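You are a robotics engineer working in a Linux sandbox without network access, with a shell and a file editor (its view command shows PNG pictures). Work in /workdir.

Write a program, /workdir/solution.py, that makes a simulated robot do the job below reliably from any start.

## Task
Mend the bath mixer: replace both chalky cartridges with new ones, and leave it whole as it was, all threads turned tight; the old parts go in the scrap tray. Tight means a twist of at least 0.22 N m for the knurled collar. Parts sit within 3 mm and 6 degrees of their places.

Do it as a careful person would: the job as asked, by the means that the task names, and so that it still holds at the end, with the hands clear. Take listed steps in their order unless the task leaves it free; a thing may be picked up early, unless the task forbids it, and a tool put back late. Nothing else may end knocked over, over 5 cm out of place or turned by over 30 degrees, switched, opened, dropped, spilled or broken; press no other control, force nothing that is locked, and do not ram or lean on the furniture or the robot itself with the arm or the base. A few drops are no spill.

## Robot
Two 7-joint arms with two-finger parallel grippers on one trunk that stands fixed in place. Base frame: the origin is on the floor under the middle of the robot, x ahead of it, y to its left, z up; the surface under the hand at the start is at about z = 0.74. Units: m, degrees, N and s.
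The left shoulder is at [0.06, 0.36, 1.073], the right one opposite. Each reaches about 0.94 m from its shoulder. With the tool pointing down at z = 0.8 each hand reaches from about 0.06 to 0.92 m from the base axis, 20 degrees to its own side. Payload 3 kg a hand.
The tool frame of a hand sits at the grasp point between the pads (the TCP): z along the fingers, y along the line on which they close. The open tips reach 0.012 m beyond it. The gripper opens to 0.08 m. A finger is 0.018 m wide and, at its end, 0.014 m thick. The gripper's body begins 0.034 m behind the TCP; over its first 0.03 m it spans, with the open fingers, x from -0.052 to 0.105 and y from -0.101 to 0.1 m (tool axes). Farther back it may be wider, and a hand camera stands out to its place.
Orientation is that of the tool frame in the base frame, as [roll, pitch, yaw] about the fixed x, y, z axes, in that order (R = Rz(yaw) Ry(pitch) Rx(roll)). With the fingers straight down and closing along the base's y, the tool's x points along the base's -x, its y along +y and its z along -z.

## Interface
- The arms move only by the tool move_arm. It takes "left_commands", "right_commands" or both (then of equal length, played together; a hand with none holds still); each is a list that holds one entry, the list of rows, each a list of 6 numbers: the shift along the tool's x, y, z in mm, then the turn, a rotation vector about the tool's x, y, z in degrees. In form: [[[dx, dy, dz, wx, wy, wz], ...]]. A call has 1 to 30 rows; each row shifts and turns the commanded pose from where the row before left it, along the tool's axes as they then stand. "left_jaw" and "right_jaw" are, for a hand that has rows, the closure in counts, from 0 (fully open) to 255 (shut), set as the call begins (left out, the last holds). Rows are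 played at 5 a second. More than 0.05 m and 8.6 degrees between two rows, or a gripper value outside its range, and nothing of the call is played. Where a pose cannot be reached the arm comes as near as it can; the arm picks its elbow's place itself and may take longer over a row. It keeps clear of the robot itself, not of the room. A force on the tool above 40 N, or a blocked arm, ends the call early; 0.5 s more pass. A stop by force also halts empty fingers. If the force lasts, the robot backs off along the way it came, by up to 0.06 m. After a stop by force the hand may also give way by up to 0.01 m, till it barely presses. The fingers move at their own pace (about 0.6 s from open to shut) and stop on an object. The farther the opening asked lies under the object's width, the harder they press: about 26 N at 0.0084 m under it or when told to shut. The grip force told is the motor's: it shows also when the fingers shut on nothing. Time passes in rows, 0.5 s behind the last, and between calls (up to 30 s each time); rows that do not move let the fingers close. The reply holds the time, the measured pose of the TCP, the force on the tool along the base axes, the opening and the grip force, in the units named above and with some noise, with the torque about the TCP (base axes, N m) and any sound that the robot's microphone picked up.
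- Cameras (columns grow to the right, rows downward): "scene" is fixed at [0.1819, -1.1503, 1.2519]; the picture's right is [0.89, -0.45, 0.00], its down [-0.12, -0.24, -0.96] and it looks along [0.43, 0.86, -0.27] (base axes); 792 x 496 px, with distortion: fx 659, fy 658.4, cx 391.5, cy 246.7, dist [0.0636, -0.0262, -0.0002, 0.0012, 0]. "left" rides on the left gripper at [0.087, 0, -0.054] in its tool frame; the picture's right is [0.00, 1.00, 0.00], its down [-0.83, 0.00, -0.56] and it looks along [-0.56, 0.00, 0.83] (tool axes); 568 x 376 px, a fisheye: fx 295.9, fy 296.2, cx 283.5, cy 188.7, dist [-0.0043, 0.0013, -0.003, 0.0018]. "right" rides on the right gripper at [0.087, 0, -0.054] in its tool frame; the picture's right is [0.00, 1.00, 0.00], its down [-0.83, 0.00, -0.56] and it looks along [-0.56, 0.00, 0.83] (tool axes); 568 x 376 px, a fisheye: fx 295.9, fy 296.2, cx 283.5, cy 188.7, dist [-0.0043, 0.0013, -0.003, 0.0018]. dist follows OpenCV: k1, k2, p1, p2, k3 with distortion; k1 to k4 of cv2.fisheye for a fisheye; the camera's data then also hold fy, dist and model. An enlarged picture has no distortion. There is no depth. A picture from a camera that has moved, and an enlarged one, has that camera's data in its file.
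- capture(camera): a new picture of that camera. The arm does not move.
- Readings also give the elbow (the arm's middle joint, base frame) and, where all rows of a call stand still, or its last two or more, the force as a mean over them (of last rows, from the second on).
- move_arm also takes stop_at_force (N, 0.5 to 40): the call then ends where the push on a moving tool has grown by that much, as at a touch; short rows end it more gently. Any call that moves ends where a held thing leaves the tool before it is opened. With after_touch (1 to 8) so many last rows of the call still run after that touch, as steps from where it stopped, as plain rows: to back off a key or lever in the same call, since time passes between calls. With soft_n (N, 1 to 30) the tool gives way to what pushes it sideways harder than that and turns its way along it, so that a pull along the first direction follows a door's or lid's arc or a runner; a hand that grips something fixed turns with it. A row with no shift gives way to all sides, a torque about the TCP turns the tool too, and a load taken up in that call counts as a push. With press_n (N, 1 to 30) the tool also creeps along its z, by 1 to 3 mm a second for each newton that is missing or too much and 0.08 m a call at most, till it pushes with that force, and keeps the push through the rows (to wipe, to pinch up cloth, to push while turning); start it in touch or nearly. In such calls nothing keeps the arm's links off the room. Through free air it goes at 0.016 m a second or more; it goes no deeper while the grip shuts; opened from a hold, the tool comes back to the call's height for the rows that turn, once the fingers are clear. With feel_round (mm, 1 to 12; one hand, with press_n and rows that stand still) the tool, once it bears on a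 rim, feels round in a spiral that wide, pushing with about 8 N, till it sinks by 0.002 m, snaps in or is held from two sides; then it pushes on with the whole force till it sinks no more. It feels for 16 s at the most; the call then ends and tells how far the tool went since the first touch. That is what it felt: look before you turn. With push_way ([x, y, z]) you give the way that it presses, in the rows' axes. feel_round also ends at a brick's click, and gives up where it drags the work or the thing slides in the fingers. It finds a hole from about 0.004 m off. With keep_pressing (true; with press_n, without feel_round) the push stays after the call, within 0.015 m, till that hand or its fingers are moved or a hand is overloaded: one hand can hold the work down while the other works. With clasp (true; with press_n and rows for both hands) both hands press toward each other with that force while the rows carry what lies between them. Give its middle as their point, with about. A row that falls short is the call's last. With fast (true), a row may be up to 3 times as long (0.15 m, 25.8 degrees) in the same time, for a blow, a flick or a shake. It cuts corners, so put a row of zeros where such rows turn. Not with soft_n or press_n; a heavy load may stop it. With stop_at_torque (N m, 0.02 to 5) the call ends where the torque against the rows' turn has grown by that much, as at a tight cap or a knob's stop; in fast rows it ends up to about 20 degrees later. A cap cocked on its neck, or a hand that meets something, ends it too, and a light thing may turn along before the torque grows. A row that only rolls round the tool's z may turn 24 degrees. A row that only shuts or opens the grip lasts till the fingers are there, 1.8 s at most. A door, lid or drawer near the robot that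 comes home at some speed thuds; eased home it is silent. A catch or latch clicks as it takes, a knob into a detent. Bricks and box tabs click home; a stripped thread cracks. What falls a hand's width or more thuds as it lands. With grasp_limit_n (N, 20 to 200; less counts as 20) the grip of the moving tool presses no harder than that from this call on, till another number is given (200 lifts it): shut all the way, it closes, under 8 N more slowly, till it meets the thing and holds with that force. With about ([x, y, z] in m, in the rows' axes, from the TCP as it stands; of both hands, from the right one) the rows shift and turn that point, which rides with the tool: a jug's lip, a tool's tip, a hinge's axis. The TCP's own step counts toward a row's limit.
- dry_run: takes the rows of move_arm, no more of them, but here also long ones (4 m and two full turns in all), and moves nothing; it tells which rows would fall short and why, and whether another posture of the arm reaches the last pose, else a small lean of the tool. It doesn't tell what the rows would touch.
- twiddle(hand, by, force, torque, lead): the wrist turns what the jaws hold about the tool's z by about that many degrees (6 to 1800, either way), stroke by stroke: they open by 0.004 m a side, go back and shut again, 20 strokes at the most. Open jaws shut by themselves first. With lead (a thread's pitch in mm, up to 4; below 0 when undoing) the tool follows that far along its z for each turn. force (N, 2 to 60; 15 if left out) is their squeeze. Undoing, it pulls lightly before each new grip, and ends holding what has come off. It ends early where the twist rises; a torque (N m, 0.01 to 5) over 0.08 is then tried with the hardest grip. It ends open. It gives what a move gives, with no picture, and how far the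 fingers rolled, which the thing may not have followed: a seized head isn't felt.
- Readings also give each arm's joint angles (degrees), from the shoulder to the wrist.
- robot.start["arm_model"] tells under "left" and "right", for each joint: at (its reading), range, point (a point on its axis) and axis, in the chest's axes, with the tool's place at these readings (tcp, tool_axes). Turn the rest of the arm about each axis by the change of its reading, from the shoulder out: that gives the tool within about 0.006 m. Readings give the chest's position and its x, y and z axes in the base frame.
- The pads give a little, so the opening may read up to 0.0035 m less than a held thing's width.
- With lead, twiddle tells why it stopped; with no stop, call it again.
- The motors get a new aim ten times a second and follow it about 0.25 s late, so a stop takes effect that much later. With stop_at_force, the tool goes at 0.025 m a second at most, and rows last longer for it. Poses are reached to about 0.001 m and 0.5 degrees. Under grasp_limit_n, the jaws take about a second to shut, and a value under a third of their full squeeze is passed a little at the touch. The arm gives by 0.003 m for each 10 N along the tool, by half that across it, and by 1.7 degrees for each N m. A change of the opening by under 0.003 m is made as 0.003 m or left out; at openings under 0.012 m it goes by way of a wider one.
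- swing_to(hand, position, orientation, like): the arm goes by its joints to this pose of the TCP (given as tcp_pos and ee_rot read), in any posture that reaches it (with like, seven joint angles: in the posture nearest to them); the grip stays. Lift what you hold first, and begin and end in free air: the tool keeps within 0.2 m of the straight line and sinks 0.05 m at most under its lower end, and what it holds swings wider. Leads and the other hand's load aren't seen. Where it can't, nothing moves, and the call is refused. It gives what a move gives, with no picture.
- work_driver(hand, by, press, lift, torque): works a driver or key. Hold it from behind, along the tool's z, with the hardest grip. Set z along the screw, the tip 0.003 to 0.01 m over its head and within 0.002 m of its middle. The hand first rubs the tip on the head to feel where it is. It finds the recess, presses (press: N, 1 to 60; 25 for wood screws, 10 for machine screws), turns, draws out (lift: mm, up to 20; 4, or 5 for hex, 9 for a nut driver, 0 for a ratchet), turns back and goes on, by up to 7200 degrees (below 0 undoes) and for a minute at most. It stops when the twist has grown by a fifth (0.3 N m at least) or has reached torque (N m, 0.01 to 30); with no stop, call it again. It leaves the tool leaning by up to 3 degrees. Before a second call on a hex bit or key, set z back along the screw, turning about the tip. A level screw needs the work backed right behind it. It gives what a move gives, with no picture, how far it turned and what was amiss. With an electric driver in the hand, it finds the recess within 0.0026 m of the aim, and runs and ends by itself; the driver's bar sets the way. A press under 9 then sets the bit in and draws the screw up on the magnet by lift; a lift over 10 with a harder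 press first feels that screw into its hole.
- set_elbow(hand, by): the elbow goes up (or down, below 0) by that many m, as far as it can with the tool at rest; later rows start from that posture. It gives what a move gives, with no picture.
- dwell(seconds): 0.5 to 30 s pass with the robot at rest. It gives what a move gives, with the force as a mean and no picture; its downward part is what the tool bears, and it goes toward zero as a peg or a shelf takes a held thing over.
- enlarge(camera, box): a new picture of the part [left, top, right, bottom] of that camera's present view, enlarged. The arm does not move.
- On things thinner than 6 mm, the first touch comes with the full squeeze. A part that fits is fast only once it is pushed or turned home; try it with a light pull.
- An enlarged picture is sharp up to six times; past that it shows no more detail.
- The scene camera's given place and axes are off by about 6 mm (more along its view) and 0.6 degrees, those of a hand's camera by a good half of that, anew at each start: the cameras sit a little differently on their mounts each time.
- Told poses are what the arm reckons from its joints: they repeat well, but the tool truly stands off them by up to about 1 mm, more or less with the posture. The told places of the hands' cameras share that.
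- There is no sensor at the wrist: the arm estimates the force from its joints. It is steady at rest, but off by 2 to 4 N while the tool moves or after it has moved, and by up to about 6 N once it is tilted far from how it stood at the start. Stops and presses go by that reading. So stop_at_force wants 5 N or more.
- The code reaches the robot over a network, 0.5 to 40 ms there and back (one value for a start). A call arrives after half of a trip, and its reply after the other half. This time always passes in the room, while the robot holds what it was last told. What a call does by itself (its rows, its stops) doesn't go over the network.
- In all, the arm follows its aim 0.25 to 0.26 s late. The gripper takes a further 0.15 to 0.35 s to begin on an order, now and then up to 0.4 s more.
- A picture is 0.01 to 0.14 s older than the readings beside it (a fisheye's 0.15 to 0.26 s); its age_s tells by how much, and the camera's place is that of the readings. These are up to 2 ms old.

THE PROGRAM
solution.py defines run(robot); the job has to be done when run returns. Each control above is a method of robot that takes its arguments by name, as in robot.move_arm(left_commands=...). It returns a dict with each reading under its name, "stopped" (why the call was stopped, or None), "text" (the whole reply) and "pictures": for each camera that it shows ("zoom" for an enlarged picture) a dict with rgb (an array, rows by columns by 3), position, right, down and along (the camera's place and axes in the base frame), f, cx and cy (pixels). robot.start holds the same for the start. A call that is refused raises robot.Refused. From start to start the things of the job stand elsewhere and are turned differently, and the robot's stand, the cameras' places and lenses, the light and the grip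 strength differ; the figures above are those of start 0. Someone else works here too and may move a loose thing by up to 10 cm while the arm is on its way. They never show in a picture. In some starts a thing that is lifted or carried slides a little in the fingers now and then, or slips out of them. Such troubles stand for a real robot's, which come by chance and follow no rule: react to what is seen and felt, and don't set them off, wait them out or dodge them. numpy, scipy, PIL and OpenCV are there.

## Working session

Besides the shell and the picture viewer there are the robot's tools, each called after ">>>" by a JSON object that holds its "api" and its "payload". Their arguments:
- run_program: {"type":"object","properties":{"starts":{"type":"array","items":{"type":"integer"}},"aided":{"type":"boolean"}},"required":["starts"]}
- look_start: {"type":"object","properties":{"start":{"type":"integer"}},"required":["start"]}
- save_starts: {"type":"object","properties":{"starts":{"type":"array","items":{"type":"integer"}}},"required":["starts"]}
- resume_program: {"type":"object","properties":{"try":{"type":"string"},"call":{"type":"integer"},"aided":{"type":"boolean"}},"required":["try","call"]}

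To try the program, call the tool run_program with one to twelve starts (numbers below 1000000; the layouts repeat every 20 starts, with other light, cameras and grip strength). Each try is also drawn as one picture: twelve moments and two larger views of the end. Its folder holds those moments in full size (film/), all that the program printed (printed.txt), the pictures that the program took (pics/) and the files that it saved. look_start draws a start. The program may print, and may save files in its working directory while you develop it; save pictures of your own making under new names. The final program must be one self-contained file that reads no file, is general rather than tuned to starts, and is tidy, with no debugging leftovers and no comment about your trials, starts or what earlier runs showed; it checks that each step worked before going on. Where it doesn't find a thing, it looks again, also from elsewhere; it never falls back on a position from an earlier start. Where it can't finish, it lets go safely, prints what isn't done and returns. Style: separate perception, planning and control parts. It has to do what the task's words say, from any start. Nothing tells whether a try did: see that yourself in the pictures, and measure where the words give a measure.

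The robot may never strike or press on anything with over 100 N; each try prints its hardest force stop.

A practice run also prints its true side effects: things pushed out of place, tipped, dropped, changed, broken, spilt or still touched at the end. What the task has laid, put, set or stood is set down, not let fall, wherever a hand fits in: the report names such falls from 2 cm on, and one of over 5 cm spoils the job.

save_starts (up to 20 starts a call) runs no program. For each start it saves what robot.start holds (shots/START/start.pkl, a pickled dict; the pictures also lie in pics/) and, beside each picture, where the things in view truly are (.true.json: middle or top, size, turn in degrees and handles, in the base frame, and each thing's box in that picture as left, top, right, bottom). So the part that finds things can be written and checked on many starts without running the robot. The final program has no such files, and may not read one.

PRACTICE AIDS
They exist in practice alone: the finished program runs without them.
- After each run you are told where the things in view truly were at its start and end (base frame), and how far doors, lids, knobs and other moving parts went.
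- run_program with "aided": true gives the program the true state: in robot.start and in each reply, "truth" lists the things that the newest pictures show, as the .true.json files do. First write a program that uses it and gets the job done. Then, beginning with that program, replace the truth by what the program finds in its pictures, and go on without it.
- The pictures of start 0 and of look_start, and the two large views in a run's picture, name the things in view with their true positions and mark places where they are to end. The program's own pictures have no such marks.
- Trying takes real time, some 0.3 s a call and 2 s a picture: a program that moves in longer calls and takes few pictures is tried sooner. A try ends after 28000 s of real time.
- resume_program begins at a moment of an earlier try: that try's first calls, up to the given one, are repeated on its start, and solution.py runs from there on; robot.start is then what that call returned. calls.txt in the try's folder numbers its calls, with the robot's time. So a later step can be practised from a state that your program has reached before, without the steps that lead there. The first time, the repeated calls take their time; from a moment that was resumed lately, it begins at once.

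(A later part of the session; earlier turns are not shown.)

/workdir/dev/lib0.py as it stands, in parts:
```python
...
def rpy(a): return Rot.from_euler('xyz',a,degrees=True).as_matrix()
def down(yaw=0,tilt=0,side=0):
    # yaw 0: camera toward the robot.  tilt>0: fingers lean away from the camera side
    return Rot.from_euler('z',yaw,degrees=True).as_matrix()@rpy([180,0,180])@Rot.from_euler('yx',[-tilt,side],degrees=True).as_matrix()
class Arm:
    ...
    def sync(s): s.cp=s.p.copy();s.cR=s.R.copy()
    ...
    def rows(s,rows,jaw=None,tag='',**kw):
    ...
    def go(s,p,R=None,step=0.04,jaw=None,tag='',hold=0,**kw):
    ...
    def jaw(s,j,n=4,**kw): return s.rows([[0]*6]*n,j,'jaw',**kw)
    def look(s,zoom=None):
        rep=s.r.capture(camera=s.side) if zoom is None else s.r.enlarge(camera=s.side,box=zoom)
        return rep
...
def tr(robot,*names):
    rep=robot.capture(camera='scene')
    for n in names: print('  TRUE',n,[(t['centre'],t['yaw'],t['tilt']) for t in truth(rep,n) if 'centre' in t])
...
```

```bash
cd /workdir; cat runs/008_start3/printed.txt | sed 's/ q \[[^]]*\]//; s/ err \[[^]]*\]//; s/stop None \[\] \[\]//' | cut -c1-200
```

```text
 (0.5s) t 343.6 p [0.6795 0.045  0.8333] rot [-179.9, -0.2, 9.9] F [0.7 0.8 1.7] T [-0.38  0.05  0.2 ] w 0.0599 g 0.1 
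 (2.0s) t 348.1 p [0.6796 0.045  0.8332] rot [-179.9, -0.1, 169.9] F [1.  0.8 0.5] T [-0.26  0.11  0.07] w 0.0599 g 0.0 
fine (0.4s) t 349.0 p [0.68   0.0455 0.8334] rot [-179.9, -0.1, 179.9] F [0.3 1.  0.9] T [-0.19  0.06  0.09] w 0.0599 g 0.1 
fine (0.6s) t 349.7 p [0.6805 0.0443 0.8319] rot [179.6, 0.1, 179.9] F [0.  1.1 1.1] T [-0.26  0.02  0.13] w 0.0599 g 0.2 
 (0.3s) t 350.4 p [0.6804 0.044  0.832 ] rot [179.6, 0.1, 176.9] F [ 0.6  0.5 -0.1] T [-0.26  0.11  0.16] w 0.0599 g 0.1 
 (0.5s) t 351.7 p [0.6804 0.0441 0.832 ] rot [179.6, 0.1, 177.0] F [0.8 0.5 0. ] T [-0.26  0.13  0.16] w 0.0599 g 0.1 
jaw (2.2s) t 353.8 p [0.6802 0.0453 0.8325] rot [179.5, 0.1, 177.1] F [0.  1.1 0. ] T [-0.13  0.    0.43] w 0.0392 g 33.1 
tight (1.6s) t 355.1 p [0.6803 0.0453 0.8325] rot [179.6, 0.1, 176.2] F [0.2 0.9 0.2] T [-0.21  0.05  0.51] w 0.0392 g 32.5 
tight (1.6s) t 356.4 p [0.6803 0.0453 0.8325] rot [179.7, 0.1, 174.5] F [0.  1.  0.9] T [-0.2  0.   0.4] w 0.0394 g 33.1 
  TRUE knurled collar [([0.68, 0.045, 0.821], 81.0, 0), ([0.68, -0.105, 0.821], -90.0, 0)]
tight (1.8s) t 357.8 p [0.6804 0.0453 0.8325] rot [179.8, 0.1, 173.1] F [-0.6  1.1  1.1] T [-0.16 -0.04  0.36] w 0.0394 g 33.1 
tight (1.7s) t 359.1 p [0.6803 0.0453 0.8325] rot [179.8, 0.1, 171.6] F [-0.8  0.7  2.5] T [-0.22  0.    0.52] w 0.0394 g 33.0 
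  TRUE knurled collar [([0.68, 0.045, 0.821], 81.0, 0), ([0.68, -0.105, 0.821], -90.0, 0)]
tight (1.5s) t 360.4 p [0.6803 0.0453 0.8325] rot [179.9, 0.1, 170.0] F [-0.1  0.5  1.7] T [-0.21  0.04  0.45] w 0.0394 g 33.1 
tight (1.5s) t 361.7 p [0.6803 0.0453 0.8325] rot [180.0, 0.1, 168.3] F [0.1 1.1 2.9] T [-0.24  0.09  0.39] w 0.0394 g 33.5 
  TRUE knurled collar [([0.68, 0.045, 0.821], 81.0, 0), ([0.68, -0.105, 0.821], -90.0, 0)]
tight (1.7s) t 363.0 p [0.6803 0.0453 0.8325] rot [180.0, 0.1, 166.9] F [-0.1  1.8  2.2] T [-0.62  0.09  0.29] w 0.0392 g 32.9 
tight (1.9s) t 364.4 p [0.6803 0.0453 0.8325] rot [180.0, 0.1, 165.4] F [1.  1.4 2.3] T [-0.24  0.13  0.22] w 0.0392 g 33.4 
  TRUE knurled collar [([0.68, 0.045, 0.821], 81.0, 0), ([0.68, -0.105, 0.821], -90.0, 0)]
tight (2.2s) t 365.7 p [0.6803 0.0453 0.8325] rot [179.7, 0.2, 163.8] F [0.7 1.5 1.2] T [-0.16  0.07  0.16] w 0.0391 g 33.3 
tight (2.1s) t 367.0 p [0.6803 0.0453 0.8325] rot [179.8, 0.2, 162.2] F [0.2 1.9 1.3] T [-0.63  0.13 -0.13] w 0.0391 g 33.0 
  TRUE knurled collar [([0.68, 0.045, 0.821], 81.0, 0), ([0.68, -0.105, 0.821], -90.0, 0)]
tight (2.4s) t 368.3 p [0.6803 0.0453 0.8325] rot [179.9, 0.2, 160.2] F [0.4 1.8 1.7] T [-0.57  0.2  -0.2 ] w 0.0389 g 32.9 
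tight (2.7s) t 369.6 p [0.6802 0.0453 0.8325] rot [179.9, 0.2, 159.0] F [0.8 1.7 0.8] T [-0.19  0.15  0.09] w 0.0385 g 32.7 
  TRUE knurled collar [([0.68, 0.045, 0.821], 81.0, 0), ([0.68, -0.105, 0.821], -90.0, 0)]
tight (2.3s) t 371.0 p [0.6802 0.0453 0.8325] rot [180.0, 0.2, 157.4] F [0.9 0.8 0.6] T [-0.11  0.06  0.14] w 0.0383 g 33.1 
tight (2.7s) t 372.3 p [0.6802 0.0453 0.8325] rot [-180.0, 0.2, 156.7] F [-0.4  0.4  0.8] T [-0.12 -0.1   0.33] w 0.0383 g 32.8 
  TRUE knurled collar [([0.68, 0.045, 0.821], 81.0, 0), ([0.68, -0.105, 0.821], -90.0, 0)]
jaw (1.7s) t 374.0 p [0.6799 0.0443 0.8321] rot [179.8, 0.2, 155.9] F [0.4 0.6 0.9] T [-0.19  0.03  0.08] w 0.0799 g 0.1 
  TRUE knurled collar [([0.68, 0.045, 0.821], 81.0, 0), ([0.68, -0.105, 0.821], -90.0, 0)]
jaw (4.1s) t 376.3 p [0.6802 0.0451 0.832 ] rot [179.8, 0.2, 155.9] F [ 0.2 -0.2  0.8] T [ 0.12 -0.14  0.22] w 0.0383 g 32.6 
loose (2.9s) t 377.6 p [0.6803 0.0451 0.8321] rot [179.8, 0.2, 156.8] F [ 0.6 -0.7  1.5] T [ 0.18 -0.05 -0.09] w 0.0383 g 32.7 
loose (2.9s) t 379.0 p [0.6803 0.0451 0.8321] rot [179.8, 0.2, 158.1] F [ 0.5 -0.1  2.8] T [-0.3   0.1  -0.47] w 0.0383 g 33.0 
  TRUE knurled collar [([0.68, 0.045, 0.821], 82.0, 0), ([0.68, -0.105, 0.821], -90.0, 0)]
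loose (3.1s) t 380.3 p [0.6803 0.0451 0.832 ] rot [179.8, 0.2, 160.0] F [0.6 1.1 2.1] T [-0.55  0.09 -0.26] w 0.0383 g 33.7 
loose (3.0s) t 381.6 p [0.6803 0.0451 0.832 ] rot [179.8, 0.1, 162.0] F [-0.3 -0.3  1.4] T [-0.22  0.   -0.13] w 0.0383 g 32.6 
  TRUE knurled collar [([0.68, 0.045, 0.821], 86.0, 0), ([0.68, -0.105, 0.821], -90.0, 0)]
loose (3.1s) t 382.9 p [0.6803 0.0451 0.832 ] rot [179.9, 0.1, 163.4] F [-0.8 -1.1  1.7] T [ 0.05 -0.19  0.25] w 0.0383 g 33.0 
loose (3.3s) t 384.2 p [0.6803 0.0451 0.832 ] rot [-180.0, 0.1, 164.9] F [-0.6  0.   1. ] T [ 0.09 -0.13  0.14] w 0.0383 g 33.0 
  TRUE knurled collar [([0.68, 0.045, 0.821], 89.0, 0), ([0.68, -0.105, 0.821], -90.0, 0)]
loose (2.8s) t 385.6 p [0.6803 0.0451 0.832 ] rot [-180.0, 0.1, 166.4] F [-2.   1.1  2.7] T [-0.24 -0.11  0.12] w 0.0383 g 33.5 
loose (2.5s) t 386.9 p [0.6803 0.0451 0.832 ] rot [180.0, 0.1, 167.9] F [-0.6  2.   2.6] T [-0.29 -0.01  0.11] w 0.0383 g 32.8 
  TRUE knurled collar [([0.68, 0.045, 0.822], 92.0, 0), ([0.68, -0.105, 0.821], -90.0, 0)]
loose (2.5s) t 388.2 p [0.6803 0.0451 0.832 ] rot [-180.0, 0.2, 169.7] F [0.9 0.6 1.6] T [-0.25 -0.2   0.11] w 0.0383 g 33.4 
loose (2.3s) t 389.5 p [0.6803 0.0451 0.832 ] rot [-180.0, 0.1, 170.9] F [-1.   1.6  2. ] T [-0.34 -0.14  0.1 ] w 0.0383 g 32.6 
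  TRUE knurled collar [([0.68, 0.045, 0.822], 95.0, 0), ([0.68, -0.105, 0.821], -90.0, 0)]
loose (2.4s) t 390.9 p [0.6803 0.0452 0.832 ] rot [-180.0, 0.2, 172.4] F [1.3 0.3 1.7] T [-0.28  0.    0.1 ] w 0.0383 g 32.8 
loose (2.3s) t 392.2 p [0.6803 0.0452 0.832 ] rot [180.0, 0.2, 173.9] F [-1.7  0.5  3.2] T [-0.14  0.1   0.14] w 0.0383 g 32.2 
  TRUE knurled collar [([0.68, 0.045, 0.822], 98.0, 0), ([0.68, -0.105, 0.821], -90.0, 0)]
loose (2.8s) t 393.5 p [0.6803 0.0452 0.832 ] rot [180.0, 0.2, 175.7] F [-0.2  1.5  2.2] T [-0.28  0.2   0.17] w 0.0383 g 33.2 
loose (2.5s) t 394.8 p [0.6803 0.0452 0.8321] rot [180.0, 0.2, 176.8] F [1.9 0.2 2.1] T [-0.33  0.05  0.24] w 0.0383 g 33.3 
  TRUE knurled collar [([0.68, 0.045, 0.822], 101.0, 0), ([0.68, -0.105, 0.821], -90.0, 0)]
```

```bash
cd /workdir; cat > /tmp/x.py <<'EOF'
def to(L,p,R=None,hold=1,**kw):
    L.sync(); return L.go(p,R,hold=hold,**kw)
def run(robot):
    L=Arm(robot,'left');R=Arm(robot,'right')
    h=np.array([0.68,0.045,0])
    to(L,h+[0,0,0.92])
    to(L,h+[0,0,0.92],down(-100))
    c=np.array([0.48,0.148,0])
    to(L,c+[0,0,0.90],down(45),jaw=60)
    to(L,c+[0,0,0.78],down(45))
    to(L,c+[0,0,0.761])
    to(L,c+[0,0,0.761])
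    L.jaw(255,6)
    to(L,c+[0,0,0.92])
    tr(robot,'hot tap handle')
    to(L,h+[0,0,0.92],down(45))
    rng=np.random.default_rng(0)
    for k in range(4):
        p=h+[0,0,0.91]+rng.normal(0,0.002,3)
        print('target',p.round(4))
        for i in range(3):
            to(L,p,tag='  fine')
    to(L,h+[0,0,0.905],down(45))
    print(robot.enlarge(camera='left',box=[184,150,384,350]).keys())
    to(L,h+[0,0,0.89]);to(L,h+[0,0,0.888])
    tr(robot,'hot tap handle')
    to(L,h+[0,0,0.86],step=0.003,stop_at_force=6)
    tr(robot,'hot tap handle')
    L.rows([[0]*6]*5,press_n=8,feel_round=2,tag='feel');L.sync()
    tr(robot,'hot tap handle')
    L.rows([[0]*6]*8,press_n=25,tag='press');L.sync()
    tr(robot,'hot tap handle')
    L.rows([[0,0,-2,0,0,0]]+[[0]*6]*2)
    L.rows([[0,0,-2,0,0,0]]+[[0]*6]*2)
    L.rows([[0,0,-2,0,0,0]]+[[0]*6]*2)
    L.rows([[0,0,-2,0,0,0]]+[[0]*6]*2)
    L.rows([[0,0,-2,0,0,0]]+[[0]*6]*2)
    tr(robot,'hot tap handle')
EOF
cat dev/lib0.py /tmp/x.py > solution.py
```

```text
(no output)
```

>>> {"api": "resume_program", "payload": {"try": "runs/007_start3", "call": 156, "aided": true}}

```text
start 3: the program ran to its end; ended at 388 s after 39 calls; force stops 0; side effects: mixer handle hot is still touched; picture: runs/009_start3/film.png
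truly, at the start (base frame, m): brass cartridge middle [0.714, 0.154, 0.772], turned 75.0 degrees; hot tap handle middle [0.68, 0.045, 0.863], turned -90.0 degrees; brass cartridge middle [0.559, 0.096, 0.772], turned -28.0 degrees; cold tap handle middle [0.68, -0.105, 0.863], turned -90.0 degrees; knurled collar middle [0.68, 0.045, 0.821], turned -90.0 degrees; knurled collar middle [0.68, -0.105, 0.821], turned -90.0 degrees; chalky cartridge middle [0.68, 0.045, 0.832], turned -90.0 degrees; chalky cartridge middle [0.68, -0.105, 0.832], turned -90.0 degrees; scrap tray top [0.563, -0.213, 0.744], turned -70.0 degrees; scrap tray middle [0.563, -0.213, 0.752], turned -70.0 degrees; spares block middle [0.69, 0.24, 0.749], turned -90.0 degrees
truly, at the end (base frame, m): brass cartridge middle [0.714, 0.154, 0.772], turned 75.0 degrees; hot tap handle middle [0.68, 0.045, 0.862], turned -90.0 degrees; brass cartridge middle [0.68, 0.045, 0.832], turned -31.0 degrees; cold tap handle middle [0.68, -0.105, 0.863], turned -90.0 degrees; knurled collar middle [0.68, 0.045, 0.821], turned 81.0 degrees; knurled collar middle [0.68, -0.105, 0.821], turned -90.0 degrees; chalky cartridge middle [0.561, -0.2, 0.776], turned -90.0 degrees; chalky cartridge middle [0.68, -0.105, 0.832], turned -90.0 degrees; scrap tray top [0.564, -0.214, 0.744], turned -70.0 degrees; spares block middle [0.69, 0.24, 0.749], turned -90.0 degrees; leaflet middle [0.947, 0.011, 0.873], turned -106.0 degrees; scrap tray middle [0.564, -0.214, 0.752], turned -70.0 degrees
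375.9 p [0.6798 0.0449 0.8668] err [-0.2 -0.1  6.8] rot [180.0, -0.4, -134.9] F [-0.6  2.2  1.9] T [-0.32 -0.24  0.11] w 0.0304 g 33.5 q [23.7, 39.5, 3.8, 91.7, -2.7, 49.0, 73.5] stop stopped in row 9 (left hand): the force on the tool changed by as much as was asked; the commanded pose now lies on the row's line, as far along as the tool got ["stopped in row 9 (left hand): the force on the tool changed by as much as was asked; the commanded pose now lies on the row's line, as far along as the tool got"] []
  TRUE hot tap handle [([0.68, 0.045, 0.863], -90.0, 0)]
feel (7.5s) t 380.2 p [0.6793 0.0452 0.8668] err [-0.5  0.3  0. ] rot [-179.4, 0.0, -135.3] F [-0.4  2.   0.6] T [-0.36 -0.34  0.08] w 0.0304 g 32.9 q [23.8, 39.1, 3.7, 92.6, -2.8, 47.9, 73.2] stop stopped in row 5 (left hand): it sank and bears again, or is held from two sides; the commanded pose is now the measured one ['the left tool went since the first touch: [-0.0008, 0.0004, 0.0]', 'stopped in row 5 (left hand): it sank and bears again, or is held from two sides; the commanded pose is now the measured one'] []
  TRUE hot tap handle [([0.679, 0.045, 0.863], -90.0, 1)]
press (4.3s) t 382.3 p [0.6803 0.0447 0.8662] err [ 1.  -0.5 -0.6] rot [-178.9, 0.2, -135.3] F [-9.8  6.5 25.1] T [-0.27 -0.32  0.07] w 0.0302 g 32.9 q [23.9, 39.2, 3.6, 92.7, -2.9, 47.1, 73.3] stop None [] []
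  TRUE hot tap handle [([0.68, 0.045, 0.862], -90.0, 0)]
 (2.4s) t 383.4 p [0.6803 0.0447 0.8662] err [ 0. -0. -2.] rot [-178.9, 0.2, -135.3] F [-6.6  4.9 22.6] T [-0.25 -0.29  0.06] w 0.0302 g 33.0 q [23.9, 39.2, 3.5, 92.8, -2.8, 47.0, 73.3] stop None [] []
 (2.3s) t 384.6 p [0.6803 0.0447 0.8662] err [ 0.1 -0.  -4. ] rot [-179.0, 0.2, -135.3] F [-8.9  5.8 20.4] T [-0.28 -0.42  0.06] w 0.0302 g 32.6 q [23.9, 39.2, 3.5, 92.7, -2.9, 47.2, 73.3] stop None [] []
 (2.2s) t 385.7 p [0.6803 0.0447 0.8661] err [ 0.1 -0.1 -6.1] rot [-179.0, 0.2, -135.3] F [-4.3  3.2 14.1] T [-0.34 -0.52  0.06] w 0.0302 g 33.1 q [24.0, 39.2, 3.5, 92.6, -2.9, 47.3, 73.3] stop None [] []
 (2.0s) t 386.8 p [0.6803 0.0447 0.8661] err [ 0.1 -0.1 -8.1] rot [-179.0, 0.2, -135.3] F [-2.5  2.6 10.9] T [-0.27 -0.34  0.05] w 0.0302 g 33.1 q [24.0, 39.2, 3.5, 92.7, -2.9, 47.3, 73.3] stop None [] []
 (2.0s) t 387.9 p [0.6803 0.0447 0.8661] err [  0.2  -0.1 -10.1] rot [-179.1, 0.2, -135.3] F [-2.3  2.4  8. ] T [-0.33 -0.46  0.08] w 0.0302 g 32.9 q [24.0, 39.2, 3.5, 92.6, -2.8, 47.3, 73.3] stop None [] []
  TRUE hot tap handle [([0.68, 0.045, 0.862], -90.0, 0)]
```

```bash
cd /workdir; cat runs/009_start3/printed.txt | sed 's/ q \[[^]]*\]//; s/stop None \[\] \[\]//; s/ T \[[^]]*\]//' | cut -c1-300 | tail -42
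```

```text
 (1.5s) t 346.7 p [0.6808 0.0454 0.9198] err [ 0.8  0.4 -0.2] rot [179.8, -0.1, 79.9] F [-1.2  0.3  0.4] w 0.0599 g 0.1 
 (2.4s) t 351.0 p [0.4795 0.1481 0.9008] err [-0.5  0.1  0.8] rot [-179.9, -0.3, -134.9] F [0.2 1.1 0.3] w 0.0599 g 0.2 
 (0.9s) t 352.5 p [0.4794 0.1485 0.7803] err [-0.6  0.5  0.3] rot [179.8, 0.1, -135.0] F [-0.2  2.   1.3] w 0.0599 g 0.0 
 (0.6s) t 353.4 p [0.4801 0.1479 0.7608] err [ 0.1 -0.1 -0.2] rot [179.8, 0.1, -135.0] F [0.4 0.5 1.7] w 0.0599 g 0.0 
 (0.6s) t 354.3 p [0.4802 0.148  0.7608] err [ 0.2  0.  -0.2] rot [179.8, 0.1, -135.0] F [0.4 0.6 2.1] w 0.0599 g 0.0 
jaw (1.9s) t 356.4 p [0.4802 0.148  0.7608] err [ 0.2  0.  -0.2] rot [179.8, 0.1, -135.0] F [0.5 0.4 1.8] w 0.0306 g 33.3 
 (1.7s) t 357.9 p [0.4797 0.148  0.9201] err [-0.3  0.   0.1] rot [179.8, 0.1, -134.9] F [-0.7  1.9  1.5] w 0.0306 g 33.3 
  TRUE hot tap handle [([0.48, 0.148, 0.916], -90.0, 0)]
 (2.1s) t 359.9 p [0.68   0.0436 0.9194] err [ 0.  -1.4 -0.6] rot [179.9, 0.1, -135.4] F [ 0.4  1.6 -0.4] w 0.0304 g 32.8 
target [0.6803 0.0447 0.9113]
  fine (0.9s) t 360.8 p [0.6803 0.0445 0.9115] err [ 0.  -0.2  0.2] rot [179.8, 0.1, -135.4] F [-0.3  1.4  0.5] w 0.0304 g 33.0 
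  fine (0.8s) t 361.7 p [0.6807 0.0456 0.9115] err [0.4 0.9 0.2] rot [179.8, 0.1, -135.4] F [-0.5  0.5 -1.2] w 0.0304 g 32.8 
  fine (0.8s) t 362.6 p [0.6802 0.0442 0.911 ] err [-0.1 -0.5 -0.3] rot [179.8, 0.1, -135.4] F [-0.4  1.1 -0.3] w 0.0304 g 33.4 
target [0.6802 0.0439 0.9107]
  fine (0.8s) t 363.5 p [0.6803 0.0443 0.9111] err [0.1 0.4 0.4] rot [179.8, 0.1, -135.4] F [-0.4  1.  -0.5] w 0.0304 g 33.3 
  fine (0.8s) t 364.4 p [0.6797 0.0432 0.9109] err [-0.5 -0.7  0.2] rot [179.8, 0.1, -135.4] F [-0.4  0.7 -0.7] w 0.0304 g 33.1 
  fine (0.8s) t 365.3 p [0.6799 0.0443 0.9104] err [-0.3  0.4 -0.3] rot [179.8, 0.1, -135.4] F [ 0.   1.1 -0.6] w 0.0304 g 32.7 
target [0.6826 0.0469 0.9086]
  fine (0.8s) t 366.2 p [0.6831 0.0468 0.9084] err [ 0.5 -0.1 -0.2] rot [179.9, 0.1, -135.4] F [ 0.4  0.2 -0.6] w 0.0304 g 33.1 
  fine (0.8s) t 367.1 p [0.683  0.0468 0.9084] err [ 0.4 -0.1 -0.2] rot [179.8, 0.1, -135.4] F [ 0.5  0.2 -0.5] w 0.0304 g 32.6 
  fine (0.8s) t 368.0 p [0.6825 0.0474 0.9093] err [-0.1  0.5  0.7] rot [179.9, 0.1, -135.4] F [0.1 1.4 0.4] w 0.0304 g 33.1 
target [0.6775 0.0438 0.9101]
  fine (0.9s) t 368.9 p [0.6773 0.0439 0.9099] err [-0.2  0.1 -0.2] rot [179.8, 0.1, -135.4] F [1.3 0.8 0.2] w 0.0304 g 33.6 
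  fine (0.8s) t 369.9 p [0.6773 0.044  0.9099] err [-0.2  0.2 -0.2] rot [179.8, 0.1, -135.4] F [1.2 0.7 0.2] w 0.0304 g 32.2 
  fine (0.9s) t 370.8 p [0.6779 0.0425 0.9095] err [ 0.4 -1.3 -0.6] rot [179.8, 0.1, -135.4] F [0.3 0.7 0.1] w 0.0304 g 32.5 
 (0.8s) t 371.7 p [0.6794 0.0458 0.9049] err [-0.6  0.8 -0.1] rot [-180.0, -0.4, -134.9] F [-1.9  1.   0.5] w 0.0304 g 33.2 
dict_keys(['stopped', 'text', '2.44 times; it has an f, cx and cy of its own', 'truth', 'pictures'])
 (0.8s) t 372.6 p [0.6804 0.0443 0.8906] err [ 0.4 -0.7  0.6] rot [180.0, -0.3, -135.0] F [ 0.4 -0.1  0.7] w 0.0304 g 32.8 
 (0.8s) t 373.5 p [0.6797 0.0454 0.8879] err [-0.3  0.4 -0.1] rot [180.0, -0.4, -134.9] F [ 0.3 -0.1  0.4] w 0.0304 g 32.9 
  TRUE hot tap handle [([0.68, 0.045, 0.884], -90.0, 0)]
 (2.9s) t 375.9 p [0.6798 0.0449 0.8668] err [-0.2 -0.1  6.8] rot [180.0, -0.4, -134.9] F [-0.6  2.2  1.9] w 0.0304 g 33.5 stop stopped in row 9 (left hand): the force on the tool changed by as much as was asked; the commanded pose now lies on the row's line, as far along as the tool got ["stopped i
  TRUE hot tap handle [([0.68, 0.045, 0.863], -90.0, 0)]
feel (7.5s) t 380.2 p [0.6793 0.0452 0.8668] err [-0.5  0.3  0. ] rot [-179.4, 0.0, -135.3] F [-0.4  2.   0.6] w 0.0304 g 32.9 stop stopped in row 5 (left hand): it sank and bears again, or is held from two sides; the commanded pose is now the measured one ['the left tool went since the first touch:
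  TRUE hot tap handle [([0.679, 0.045, 0.863], -90.0, 1)]
press (4.3s) t 382.3 p [0.6803 0.0447 0.8662] err [ 1.  -0.5 -0.6] rot [-178.9, 0.2, -135.3] F [-9.8  6.5 25.1] w 0.0302 g 32.9 
  TRUE hot tap handle [([0.68, 0.045, 0.862], -90.0, 0)]
 (2.4s) t 383.4 p [0.6803 0.0447 0.8662] err [ 0. -0. -2.] rot [-178.9, 0.2, -135.3] F [-6.6  4.9 22.6] w 0.0302 g 33.0 
 (2.3s) t 384.6 p [0.6803 0.0447 0.8662] err [ 0.1 -0.  -4. ] rot [-179.0, 0.2, -135.3] F [-8.9  5.8 20.4] w 0.0302 g 32.6 
 (2.2s) t 385.7 p [0.6803 0.0447 0.8661] err [ 0.1 -0.1 -6.1] rot [-179.0, 0.2, -135.3] F [-4.3  3.2 14.1] w 0.0302 g 33.1 
 (2.0s) t 386.8 p [0.6803 0.0447 0.8661] err [ 0.1 -0.1 -8.1] rot [-179.0, 0.2, -135.3] F [-2.5  2.6 10.9] w 0.0302 g 33.1 
 (2.0s) t 387.9 p [0.6803 0.0447 0.8661] err [  0.2  -0.1 -10.1] rot [-179.1, 0.2, -135.3] F [-2.3  2.4  8. ] w 0.0302 g 32.9 
  TRUE hot tap handle [([0.68, 0.045, 0.862], -90.0, 0)]
```

```bash
cd /workdir; cat > /tmp/x.py <<'EOF'
import pickle
def to(L,p,R=None,hold=2,**kw):
    L.sync(); return L.go(p,R,hold=hold,**kw)
def proj(pic,P):
    c=np.array([pic['right'],pic['down'],pic['along']])@(np.array(P)-pic['position'])
    r=np.hypot(c[0],c[1]);th=np.arctan2(r,c[2])
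    if pic['model']=='fisheye': return np.array([pic['cx'],pic['cy']])+pic['f']*th*c[:2]/r
    return np.array([pic['cx'],pic['cy']])+pic['f']*c[:2]/c[2]
def run(robot):
    A={'left':Arm(robot,'left'),'right':Arm(robot,'right')}
    T={}
    for t in robot.start['truth']: T.setdefault(t['name'],[]).append(t)
    log=[]
    def keep(tag,L,rep):
        for k,p in rep['pictures'].items(): log.append(dict(tag=tag,side=L.side,p=L.p,R=L.R,w=L.w,pic=p,truth=rep.get('truth')))
    def zoomat(L,P,half,tag):
        c=L.p+L.R@[0.087,0,-0.054]
        pic=dict(robot.start['pictures'][L.side]);M=rpy(robot.start[L.side+'_ee_rot']).T@np.array([pic['right'],pic['down'],pic['along']]).T
        pic['right'],pic['down'],pic['along']=(L.R@M).T;pic['position']=c
        u=proj(pic,P);b=[max(0,u[0]-half),max(0,u[1]-half),min(567,u[0]+half),min(375,u[1]+half)]
        keep(tag,L,L.look([int(x) for x in b]))
    for s,y in (('left',0.22),('right',-0.16)):
        to(A[s],[0.60,y,1.10],down(0,15))
    for s in A: keep('survey',A[s],A[s].look())
    sc=robot.start['pictures']['scene']
    for s,n in (('left','hot tap handle'),('right','cold tap handle')):
        L=A[s];O=A['right' if s=='left' else 'left']
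        to(O,[0.42,0.42 if O.side=='left' else -0.42,1.08],down(0))
        h=np.array(T[n][0]['centre'])*[1,1,0]
        for d,z,yaw,tilt in ((0.0,0.96,0,0),(0,0.91,-70,0),(0,0.91,70,0),(0.03,0.93,0,15),(0,0.91,0,0)):
            R=down(yaw,tilt)
            to(L,h+[0,0,z]-R[:,0]*d,R)
            zoomat(L,h+[0,0,0.845],75 if z<0.95 else 55,'tap')
        u=proj(sc,L.p+[0,0,0.07])
        keep('hand',L,robot.enlarge(camera='scene',box=[int(max(0,u[0]-130)),int(max(0,u[1]-110)),int(min(791,u[0]+130)),int(min(495,u[1]+110))]))
        if s=='left':
            for t in T['brass cartridge']:
                c=np.array(t['centre'])
                to(L,[L.p[0],L.p[1],0.93])
                to(L,[min(c[0],0.82),c[1],0.93])
                zoomat(L,c,35,'cart')
    pickle.dump(log,open('log.pkl','wb'))
EOF
cat dev/lib0.py /tmp/x.py > solution.py
```

```text
(no output)
```

>>> {"api": "run_program", "payload": {"starts": [7,12,14,15], "aided": true}}

```text
start 7: the program ran to its end; ended at 43 s after 34 calls; force stops 0; side effects: none; picture: runs/010_start7/film.png
truly, at the start (base frame, m): brass cartridge middle [0.78, 0.091, 0.772], turned 80.0 degrees; hot tap handle middle [0.68, 0.195, 0.863], turned -90.0 degrees; brass cartridge middle [0.574, 0.156, 0.772], turned 94.0 degrees; cold tap handle middle [0.68, 0.045, 0.863], turned -90.0 degrees; knurled collar middle [0.68, 0.195, 0.821], turned -90.0 degrees; knurled collar middle [0.68, 0.045, 0.821], turned -90.0 degrees; chalky cartridge middle [0.68, 0.195, 0.832], turned -90.0 degrees; chalky cartridge middle [0.68, 0.045, 0.832], turned -90.0 degrees; scrap tray top [0.609, -0.093, 0.744], turned -96.0 degrees; scrap tray middle [0.609, -0.093, 0.752], turned -96.0 degrees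; spares block middle [0.69, 0.39, 0.749], turned -90.0 degrees
truly, at the end (base frame, m): brass cartridge middle [0.78, 0.091, 0.772], turned 80.0 degrees; hot tap handle middle [0.68, 0.195, 0.863], turned -90.0 degrees; brass cartridge middle [0.574, 0.156, 0.772], turned 94.0 degrees; cold tap handle middle [0.68, 0.045, 0.863], turned -90.0 degrees; knurled collar middle [0.68, 0.195, 0.821], turned -90.0 degrees; knurled collar middle [0.68, 0.045, 0.821], turned -90.0 degrees; chalky cartridge middle [0.68, 0.195, 0.832], turned -90.0 degrees; chalky cartridge middle [0.68, 0.045, 0.832], turned -90.0 degrees; scrap tray top [0.609, -0.093, 0.744], turned -96.0 degrees; scrap tray middle [0.609, -0.093, 0.752], turned -96.0 degrees; leaflet middle [0.991, 0.05, 0.873], turned -90.0 degrees; spares block middle [0.69, 0.39, 0.749], turned -90.0 degrees
0.0799 g 0.0 q [18.4, 26.7, -3.7, 106.3, 2.5, 46.9, 83.5] stop None [] []
 (1.6s) t 17.5 p [0.7091 0.1951 0.9375] err [ 0.1  0.1 -0.3] rot [179.8, 14.9, 179.9] F [-2.7  1.2  1.6] T [-0.08 -0.11 -0.04] w 0.0799 g 0.0 q [9.8, 23.9, 5.0, 111.0, -11.3, 31.2, 22.9] stop None [] []
 (0.8s) t 18.8 p [0.6796 0.1956 0.9104] err [-0.4  0.6  0.4] rot [-179.9, 0.3, 179.8] F [-1.9  0.4  1.4] T [-0.01 -0.29  0.05] w 0.0799 g 0.1 q [7.4, 26.8, 8.1, 106.5, -5.0, 46.7, 17.9] stop None [] []
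 (0.8s) t 20.0 p [0.6792 0.1955 0.9294] err [-0.4 -0.1 -0.6] rot [-179.9, 0.3, 179.9] F [-1.9 -0.7  0.6] T [ 0.09 -0.25 -0.09] w 0.0799 g 0.1 q [7.3, 25.1, 8.2, 106.1, -4.6, 48.8, 17.7] stop None [] []
 (1.1s) t 21.7 p [0.7804 0.0905 0.9289] err [ 0.4 -0.5 -1.1] rot [-180.0, 0.1, 179.9] F [-2.4  0.4  1.5] T [-0.04 -0.24  0.01] w 0.0799 g 0.0 q [15.6, 50.4, 7.9, 63.2, -6.7, 66.7, 23.2] stop None [] []
 (0.7s) t 22.8 p [0.7804 0.0908 0.9308] err [0.  0.3 0.8] rot [-179.9, 0.1, 179.9] F [-2.5  0.3  0.9] T [-0.02 -0.31 -0.01] w 0.0799 g 0.0 q [15.6, 50.3, 8.0, 63.1, -6.7, 66.8, 23.2] stop None [] []
 (1.1s) t 24.9 p [0.5738 0.1561 0.9294] err [-0.2  0.1 -0.6] rot [-180.0, 0.2, 179.9] F [-2.3  0.9  1.3] T [-0.03 -0.23 -0.13] w 0.0799 g 0.1 q [11.7, 12.0, 10.1, 126.0, -3.1, 42.1, 23.7] stop None [] []
 (1.5s) t 27.7 p [0.4197 0.4197 1.0809] err [-0.3 -0.3  0.9] rot [-180.0, 0.2, 179.9] F [-2.2  0.5  0.1] T [ 0.07 -0.21 -0.1 ] w 0.0799 g 0.0 q [-4.2, -33.5, -4.8, 149.4, -2.9, 63.9, -7.0] stop None [] []
 (2.3s) t 31.4 p [0.6804 0.0452 0.9593] err [ 0.4  0.2 -0.7] rot [179.9, -0.4, 180.0] F [-0.2 -0.4  0.2] T [ 0.06 -0.03  0.06] w 0.0799 g 0.2 q [30.4, 41.5, 3.8, 73.7, -2.4, 65.2, 34.3] stop None [] []
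 (1.5s) t 34.1 p [0.6803 0.0453 0.9102] err [0.3 0.3 0.2] rot [179.8, 0.1, 109.9] F [ 0.3 -0.8  0.7] T [ 0.11 -0.01  0.02] w 0.0799 g 0.0 q [39.0, 44.6, -8.1, 76.3, 6.4, 59.4, 100.1] stop None [] []
 (2.5s) t 38.4 p [0.6801 0.0454 0.9104] err [0.1 0.4 0.4] rot [-179.9, -0.1, -109.9] F [ 0.2 -0.3  0.7] T [ 0.14  0.08 -0.22] w 0.0799 g 0.0 q [21.7, 45.6, 16.0, 75.9, -13.3, 60.3, -30.3] stop None [] []
 (1.6s) t 41.2 p [0.709  0.0447 0.9376] err [ 0.  -0.3 -0.2] rot [179.9, 15.2, 179.8] F [ 0.3 -2.   0.7] T [ 0.3   0.24 -0.03] w 0.0799 g 0.0 q [34.2, 40.3, -1.3, 82.9, -10.5, 44.5, 40.2] stop None [] []
 (0.7s) t 42.5 p [0.6804 0.0451 0.9103] err [0.4 0.1 0.3] rot [179.9, -0.2, -179.8] F [-0.6 -0.4  1.4] T [ 0.15 -0.09 -0.06] w 0.0799 g 0.0 q [30.4, 44.6, 3.8, 75.8, -2.9, 59.8, 34.3] stop None [] []

start 12: the program ran to its end; ended at 43 s after 34 calls; force stops 0; side effects: none; picture: runs/010_start12/film.png
truly, at the start (base frame, m): brass cartridge middle [0.751, 0.042, 0.772], turned -128.0 degrees; hot tap handle middle [0.68, 0.095, 0.863], turned -90.0 degrees; brass cartridge middle [0.629, 0.369, 0.772], turned 103.0 degrees; cold tap handle middle [0.68, -0.055, 0.863], turned -90.0 degrees; knurled collar middle [0.68, 0.095, 0.821], turned -90.0 degrees; knurled collar middle [0.68, -0.055, 0.821], turned -90.0 degrees; chalky cartridge middle [0.68, 0.095, 0.832], turned -90.0 degrees; chalky cartridge middle [0.68, -0.055, 0.832], turned -90.0 degrees; scrap tray top [0.655, -0.202, 0.744], turned -115.0 degrees; scrap tray middle [0.655, -0.202, 0.752], turned -115.0 degrees; spares block middle [0.69, 0.29, 0.749], turned -90.0 degrees; leaflet middle [0.938, -0.036, 0.873], turned -90.0 degrees
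truly, at the end (base frame, m): brass cartridge middle [0.751, 0.042, 0.772], turned -128.0 degrees; hot tap handle middle [0.68, 0.095, 0.863], turned -90.0 degrees; brass cartridge middle [0.629, 0.369, 0.772], turned 103.0 degrees; cold tap handle middle [0.68, -0.055, 0.863], turned -90.0 degrees; knurled collar middle [0.68, 0.095, 0.821], turned -90.0 degrees; knurled collar middle [0.68, -0.055, 0.821], turned -90.0 degrees; chalky cartridge middle [0.68, 0.095, 0.832], turned -90.0 degrees; chalky cartridge middle [0.68, -0.055, 0.832], turned -90.0 degrees; scrap tray top [0.655, -0.202, 0.744], turned -115.0 degrees; scrap tray middle [0.655, -0.202, 0.752], turned -115.0 degrees; leaflet middle [0.938, -0.036, 0.873], turned -90.0 degrees; spares block middle [0.69, 0.29, 0.749], turned -90.0 degrees
] w 0.08 g 0.1 q [26.5, 32.1, -3.9, 97.3, 2.8, 50.9, 91.4] stop None [] []
 (1.6s) t 17.9 p [0.7091 0.0947 0.9377] err [ 0.1 -0.3 -0.1] rot [-179.9, 15.2, -180.0] F [-0.5 -0.8  0.2] T [-0.07 -0.2  -0.44] w 0.08 g 0.1 q [19.2, 28.8, 4.1, 102.7, -13.4, 35.2, 32.6] stop None [] []
 (0.7s) t 19.2 p [0.68   0.0948 0.9099] err [ 0.  -0.2 -0.1] rot [179.9, 0.2, 179.9] F [-1.4  0.9  0.9] T [-0.17 -0.09 -0.21] w 0.08 g 0.1 q [16.1, 32.2, 8.1, 97.6, -5.8, 50.5, 26.7] stop None [] []
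 (0.6s) t 20.5 p [0.6794 0.0951 0.9297] err [-0.6  0.3 -0.3] rot [179.9, 0.2, 179.9] F [-0.6  1.8  0.9] T [-0.28  0.15 -0.28] w 0.08 g 0.0 q [16.0, 30.5, 8.3, 97.2, -5.5, 52.5, 26.5] stop None [] []
 (1.0s) t 22.0 p [0.752  0.0414 0.9298] err [ 1.  -0.6 -0.2] rot [179.9, 0.2, 179.9] F [-0.2  2.2  0.6] T [-0.25 -0.13 -0.13] w 0.08 g 0.1 q [19.8, 48.2, 7.6, 66.8, -6.5, 65.2, 27.6] stop None [] []
 (0.5s) t 23.2 p [0.7519 0.0415 0.9298] err [-0.1  0.1 -0.2] rot [179.9, 0.2, 179.9] F [-0.3  2.1  0.6] T [-0.24 -0.14 -0.14] w 0.08 g 0.1 q [19.8, 48.2, 7.6, 66.9, -6.5, 65.1, 27.6] stop None [] []
 (1.5s) t 25.9 p [0.6279 0.3692 0.931 ] err [-1.1  0.2  1. ] rot [179.9, 0.3, 179.9] F [ 0.3 -0.1 -0.7] T [ 0.04  0.13 -0.28] w 0.08 g 0.1 q [-3.4, 13.9, 2.5, 122.8, -1.0, 43.1, -0.2] stop None [] []
 (1.3s) t 28.3 p [0.421  0.4195 1.0806] err [ 1.  -0.5  0.6] rot [179.9, -0.2, 180.0] F [ 0.3 -0.2 -0.3] T [ 0.01  0.11 -0.16] w 0.08 g 0.0 q [-8.7, -32.9, -0.5, 149.1, -0.5, 64.0, -9.0] stop None [] []
 (1.9s) t 31.7 p [ 0.68   -0.0554  0.9604] err [ 0.  -0.4  0.4] rot [-179.9, 0.1, -179.9] F [-1.7  1.4 -0.3] T [-0.25 -0.23  0.02] w 0.08 g 0.1 q [20.7, 31.2, 6.6, 91.0, -4.2, 58.1, 28.5] stop None [] []
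 (1.5s) t 34.5 p [ 0.6807 -0.0551  0.9105] err [ 0.7 -0.1  0.5] rot [-179.9, 0.0, 109.7] F [-1.   0.8 -0.2] T [-0.1   0.   -0.03] w 0.08 g 0.0 q [30.6, 35.0, -5.3, 92.5, 3.8, 52.8, 94.2] stop None [] []
 (2.6s) t 38.9 p [ 0.6806 -0.055   0.91  ] err [ 0.6  0.  -0. ] rot [-180.0, 0.0, -109.9] F [-2.3  1.3 -1.6] T [-0.25 -0.2   0.02] w 0.08 g 0.1 q [10.5, 36.5, 18.9, 92.3, -13.8, 53.6, -35.9] stop None [] []
 (1.6s) t 41.7 p [ 0.7086 -0.0549  0.9383] err [-0.4  0.1  0.5] rot [179.9, 15.2, -179.9] F [-1.4 -0.1 -2.2] T [-0.08 -0.12  0.01] w 0.08 g 0.0 q [24.5, 31.3, 1.7, 98.3, -12.1, 37.2, 34.5] stop None [] []
 (0.9s) t 43.0 p [ 0.6801 -0.0554  0.9102] err [ 0.1 -0.4  0.2] rot [179.7, -0.2, 179.8] F [-1.5  2.  -2.6] T [-0.23 -0.15  0.02] w 0.08 g 0.1 q [20.9, 34.9, 6.2, 92.7, -4.0, 52.6, 28.6] stop None [] []

start 14: the program ran to its end; ended at 42 s after 34 calls; force stops 0; side effects: none; picture: runs/010_start14/film.png
truly, at the start (base frame, m): brass cartridge middle [0.784, 0.162, 0.772], turned 120.0 degrees; hot tap handle middle [0.68, 0.195, 0.863], turned -90.0 degrees; brass cartridge middle [0.569, 0.37, 0.772], turned 14.0 degrees; cold tap handle middle [0.68, 0.045, 0.863], turned -90.0 degrees; knurled collar middle [0.68, 0.195, 0.821], turned -90.0 degrees; knurled collar middle [0.68, 0.045, 0.821], turned -90.0 degrees; chalky cartridge middle [0.68, 0.195, 0.832], turned -90.0 degrees; chalky cartridge middle [0.68, 0.045, 0.832], turned -90.0 degrees; scrap tray top [0.624, -0.167, 0.744], turned -113.0 degrees; scrap tray middle [0.624, -0.167, 0.752], turned -113.0 degrees
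truly, at the end (base frame, m): brass cartridge middle [0.784, 0.162, 0.772], turned 120.0 degrees; hot tap handle middle [0.68, 0.195, 0.863], turned -90.0 degrees; brass cartridge middle [0.569, 0.37, 0.772], turned 14.0 degrees; cold tap handle middle [0.68, 0.045, 0.863], turned -90.0 degrees; knurled collar middle [0.68, 0.195, 0.821], turned -90.0 degrees; knurled collar middle [0.68, 0.045, 0.821], turned -90.0 degrees; chalky cartridge middle [0.68, 0.195, 0.832], turned -90.0 degrees; chalky cartridge middle [0.68, 0.045, 0.832], turned -90.0 degrees; scrap tray top [0.624, -0.167, 0.744], turned -113.0 degrees; scrap tray middle [0.624, -0.167, 0.752], turned -113.0 degrees; leaflet middle [0.954, 0.177, 0.873], turned -96.0 degrees; spares block middle [0.69, 0.39, 0.749], turned -90.0 degrees
] T [-0.02  0.25 -0.04] w 0.08 g 0.0 q [18.1, 26.7, -3.4, 106.4, 2.2, 46.8, 83.7] stop None [] []
 (1.6s) t 17.6 p [0.7087 0.1955 0.9381] err [-0.3  0.5  0.3] rot [179.8, 15.2, 180.0] F [ 0.7  0.3 -0.3] T [ 0.02  0.05 -0.1 ] w 0.08 g 0.0 q [9.6, 23.7, 5.2, 111.2, -11.6, 30.9, 23.3] stop None [] []
 (0.8s) t 18.9 p [0.68   0.1947 0.9097] err [ 0.  -0.3 -0.3] rot [-179.9, -0.1, 179.7] F [ 1.1 -0.3  0.6] T [ 0.13  0.06 -0.11] w 0.08 g 0.0 q [7.1, 27.1, 8.5, 106.0, -5.0, 47.3, 17.8] stop None [] []
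 (0.6s) t 20.1 p [0.6808 0.1948 0.9304] err [0.8 0.1 0.4] rot [-179.8, 0.0, 179.7] F [ 0.6 -1.   2. ] T [ 0.07  0.12 -0.11] w 0.08 g 0.0 q [7.0, 25.4, 8.7, 105.4, -4.7, 49.6, 17.5] stop None [] []
 (1.1s) t 21.6 p [0.7832 0.1617 0.9288] err [-0.8 -0.3 -1.2] rot [-179.9, -0.1, 179.7] F [-0.7 -1.6  0.5] T [ 0.11 -0.08 -0.17] w 0.08 g 0.1 q [10.1, 45.5, 7.6, 71.7, -5.9, 63.2, 17.8] stop None [] []
 (0.6s) t 22.7 p [0.7833 0.1617 0.9302] err [0.1 0.  0.2] rot [-179.9, 0.0, 179.7] F [ 0.  -1.8  0.3] T [ 0.16  0.04 -0.17] w 0.08 g 0.0 q [10.1, 45.4, 7.6, 71.7, -5.9, 63.3, 17.8] stop None [] []
 (1.3s) t 25.2 p [0.5686 0.3701 0.9304] err [-0.4  0.1  0.4] rot [-179.8, -0.1, 179.7] F [ 0.  -0.5  0.9] T [ 0.06  0.13 -0.23] w 0.08 g 0.1 q [-5.5, 5.4, 4.4, 134.8, -0.4, 39.9, -1.2] stop None [] []
 (1.3s) t 27.3 p [0.4209 0.4191 1.0804] err [ 0.9 -0.9  0.4] rot [-179.9, -0.2, -179.9] F [ 1.2 -0.8  1. ] T [-0.1   0.11 -0.11] w 0.08 g 0.0 q [-10.5, -32.9, 1.0, 149.1, 0.7, 64.1, -9.9] stop None [] []
 (1.9s) t 31.0 p [0.6813 0.0458 0.9616] err [1.3 0.8 1.6] rot [179.9, 0.0, 179.9] F [ 1.7 -1.1 -1.2] T [-0.05  0.25  0.09] w 0.08 g 0.1 q [35.7, 41.4, -3.6, 73.6, 2.7, 65.0, 31.9] stop None [] []
 (1.5s) t 33.7 p [0.6795 0.045  0.9104] err [-0.5 -0.   0.4] rot [179.8, 0.0, 110.2] F [-0.1 -1.9 -2.5] T [ 0.15 -0.02  0.18] w 0.08 g 0.1 q [43.7, 45.2, -14.6, 76.4, 11.8, 59.8, 97.2] stop None [] []
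 (2.5s) t 38.0 p [0.6799 0.0444 0.9099] err [-0.1 -0.6 -0.1] rot [-179.8, -0.2, -110.3] F [ 0.4 -0.5 -2.2] T [ 0.04 -0.07  0.06] w 0.08 g 0.0 q [25.9, 44.8, 10.1, 76.1, -8.6, 59.9, -32.3] stop None [] []
 (1.5s) t 40.7 p [0.7094 0.0455 0.9388] err [0.4 0.5 1. ] rot [179.8, 15.0, 179.9] F [-0.6 -0.8 -1.9] T [-0.09 -0.02 -0.07] w 0.08 g 0.1 q [40.0, 40.7, -8.7, 82.6, -3.6, 44.5, 36.4] stop None [] []
 (0.8s) t 42.0 p [0.6801 0.0447 0.9095] err [ 0.1 -0.3 -0.5] rot [-179.8, -0.3, 179.9] F [-2.3 -0.7 -2.9] T [ 0.03 -0.18 -0.03] w 0.08 g 0.2 q [35.8, 44.7, -3.7, 75.8, 3.0, 60.0, 31.8] stop None [] []

start 15: the program ran to its end; ended at 43 s after 34 calls; force stops 0; side effects: none; picture: runs/010_start15/film.png
truly, at the start (base frame, m): brass cartridge middle [0.754, -0.007, 0.772], turned -9.0 degrees; hot tap handle middle [0.68, 0.045, 0.863], turned -90.0 degrees; brass cartridge middle [0.592, 0.208, 0.772], turned -28.0 degrees; cold tap handle middle [0.68, -0.105, 0.863], turned -90.0 degrees; knurled collar middle [0.68, 0.045, 0.821], turned -90.0 degrees; knurled collar middle [0.68, -0.105, 0.821], turned -90.0 degrees; chalky cartridge middle [0.68, 0.045, 0.832], turned -90.0 degrees; chalky cartridge middle [0.68, -0.105, 0.832], turned -90.0 degrees; scrap tray top [0.68, -0.273, 0.744], turned -110.0 degrees; scrap tray middle [0.68, -0.273, 0.752], turned -110.0 degrees; spares block middle [0.69, 0.24, 0.749], turned -90.0 degrees
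truly, at the end (base frame, m): brass cartridge middle [0.754, -0.007, 0.772], turned -9.0 degrees; hot tap handle middle [0.68, 0.045, 0.863], turned -90.0 degrees; brass cartridge middle [0.592, 0.208, 0.772], turned -28.0 degrees; cold tap handle middle [0.68, -0.105, 0.863], turned -90.0 degrees; knurled collar middle [0.68, 0.045, 0.821], turned -90.0 degrees; knurled collar middle [0.68, -0.105, 0.821], turned -90.0 degrees; chalky cartridge middle [0.68, 0.045, 0.832], turned -90.0 degrees; chalky cartridge middle [0.68, -0.105, 0.832], turned -90.0 degrees; scrap tray top [0.68, -0.273, 0.744], turned -110.0 degrees; scrap tray middle [0.68, -0.273, 0.752], turned -110.0 degrees; leaflet middle [0.892, 0.037, 0.873], turned -91.0 degrees; spares block middle [0.69, 0.24, 0.749], turned -90.0 degrees
 [29.2, 35.6, -2.7, 91.6, 2.0, 52.6, 95.6] stop None [] []
 (1.7s) t 17.9 p [0.7088 0.0454 0.938 ] err [-0.2  0.4  0.2] rot [179.9, 14.8, -179.8] F [ 0.9  0.9 -0.3] T [-0.08  0.12 -0.09] w 0.0799 g 0.0 q [22.5, 32.3, 4.9, 96.5, -14.8, 38.9, 37.1] stop None [] []
 (0.8s) t 19.3 p [0.6806 0.0455 0.9096] err [ 0.6  0.5 -0.4] rot [-179.8, 0.1, 179.8] F [1.5 0.  0. ] T [ 0.1   0.24 -0.01] w 0.0799 g 0.0 q [19.0, 36.0, 9.4, 91.4, -6.7, 52.9, 30.5] stop None [] []
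 (0.7s) t 20.6 p [0.6804 0.0449 0.9304] err [-0.2 -0.6  0.4] rot [-179.7, 0.2, 179.8] F [-0.8 -0.7  0.2] T [-0.13  0.04 -0.15] w 0.0799 g 0.0 q [18.9, 34.3, 9.6, 91.0, -6.4, 55.0, 30.4] stop None [] []
 (1.1s) t 22.1 p [ 0.754  -0.0069  0.9302] err [0.  0.1 0.2] rot [-179.7, 0.2, 179.8] F [ 0.3  0.1 -0.5] T [-0.19  0.2   0.04] w 0.0799 g 0.0 q [23.2, 55.3, 8.6, 54.3, -7.3, 70.5, 30.3] stop None [] []
 (0.6s) t 23.3 p [ 0.7538 -0.0069  0.9301] err [-0.2  0.   0.1] rot [-179.7, 0.2, 179.8] F [ 0.4  0.2 -0.4] T [-0.2   0.2   0.04] w 0.0799 g 0.0 q [23.2, 55.3, 8.6, 54.3, -7.3, 70.5, 30.4] stop None [] []
 (1.3s) t 25.7 p [0.5913 0.2078 0.9302] err [-0.7 -0.2  0.2] rot [-179.9, 0.0, 179.9] F [ 1.6 -0.4  0. ] T [-0.05  0.25 -0.2 ] w 0.0799 g 0.0 q [8.1, 11.9, 7.9, 125.9, -2.4, 42.3, 17.5] stop None [] []
 (1.4s) t 28.3 p [0.4202 0.4196 1.0801] err [ 0.2 -0.4  0.1] rot [-179.9, 0.1, 179.8] F [ 0.7  0.1 -0.1] T [ 0.07  0.18 -0.07] w 0.0799 g 0.0 q [-5.2, -33.3, -3.9, 149.4, -2.2, 63.8, -7.7] stop None [] []
 (1.9s) t 31.4 p [ 0.6808 -0.1057  0.958 ] err [ 0.8 -0.7 -2. ] rot [-179.6, -0.2, 179.9] F [-0.9  1.1  1.8] T [-0.01 -0.1  -0.09] w 0.0799 g 0.0 q [17.5, 27.9, 5.7, 96.5, -3.6, 56.0, 24.6] stop None [] []
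 (1.8s) t 34.2 p [ 0.6801 -0.1049  0.9107] err [0.1 0.1 0.7] rot [179.6, 0.1, 110.0] F [-2.2  1.4  1.2] T [ 0.08 -0.33  0.08] w 0.0799 g 0.1 q [27.4, 31.2, -5.7, 98.9, 3.8, 49.7, 90.1] stop None [] []
 (2.3s) t 38.6 p [ 0.6804 -0.1054  0.9105] err [ 0.4 -0.4  0.5] rot [179.7, 0.1, -109.8] F [-2.1 -0.1  0.5] T [ 0.11 -0.21 -0.07] w 0.0799 g 0.1 q [6.3, 32.8, 18.3, 98.1, -12.3, 51.3, -40.6] stop None [] []
 (1.6s) t 41.5 p [ 0.7085 -0.1045  0.9378] err [-0.5  0.5  0. ] rot [180.0, 14.9, 179.9] F [-2.9  0.7 -0.3] T [ 0.05 -0.45 -0.1 ] w 0.0799 g 0.1 q [20.9, 28.1, 1.4, 103.7, -11.0, 34.9, 30.5] stop None [] []
 (0.8s) t 42.9 p [ 0.6803 -0.1055  0.9099] err [ 0.3 -0.5 -0.1] rot [179.9, 0.0, 179.9] F [0.  1.9 1.9] T [-0.08  0.2   0.11] w 0.0799 g 0.1 q [17.6, 31.5, 5.4, 98.6, -3.6, 50.1, 24.6] stop None [] []
```

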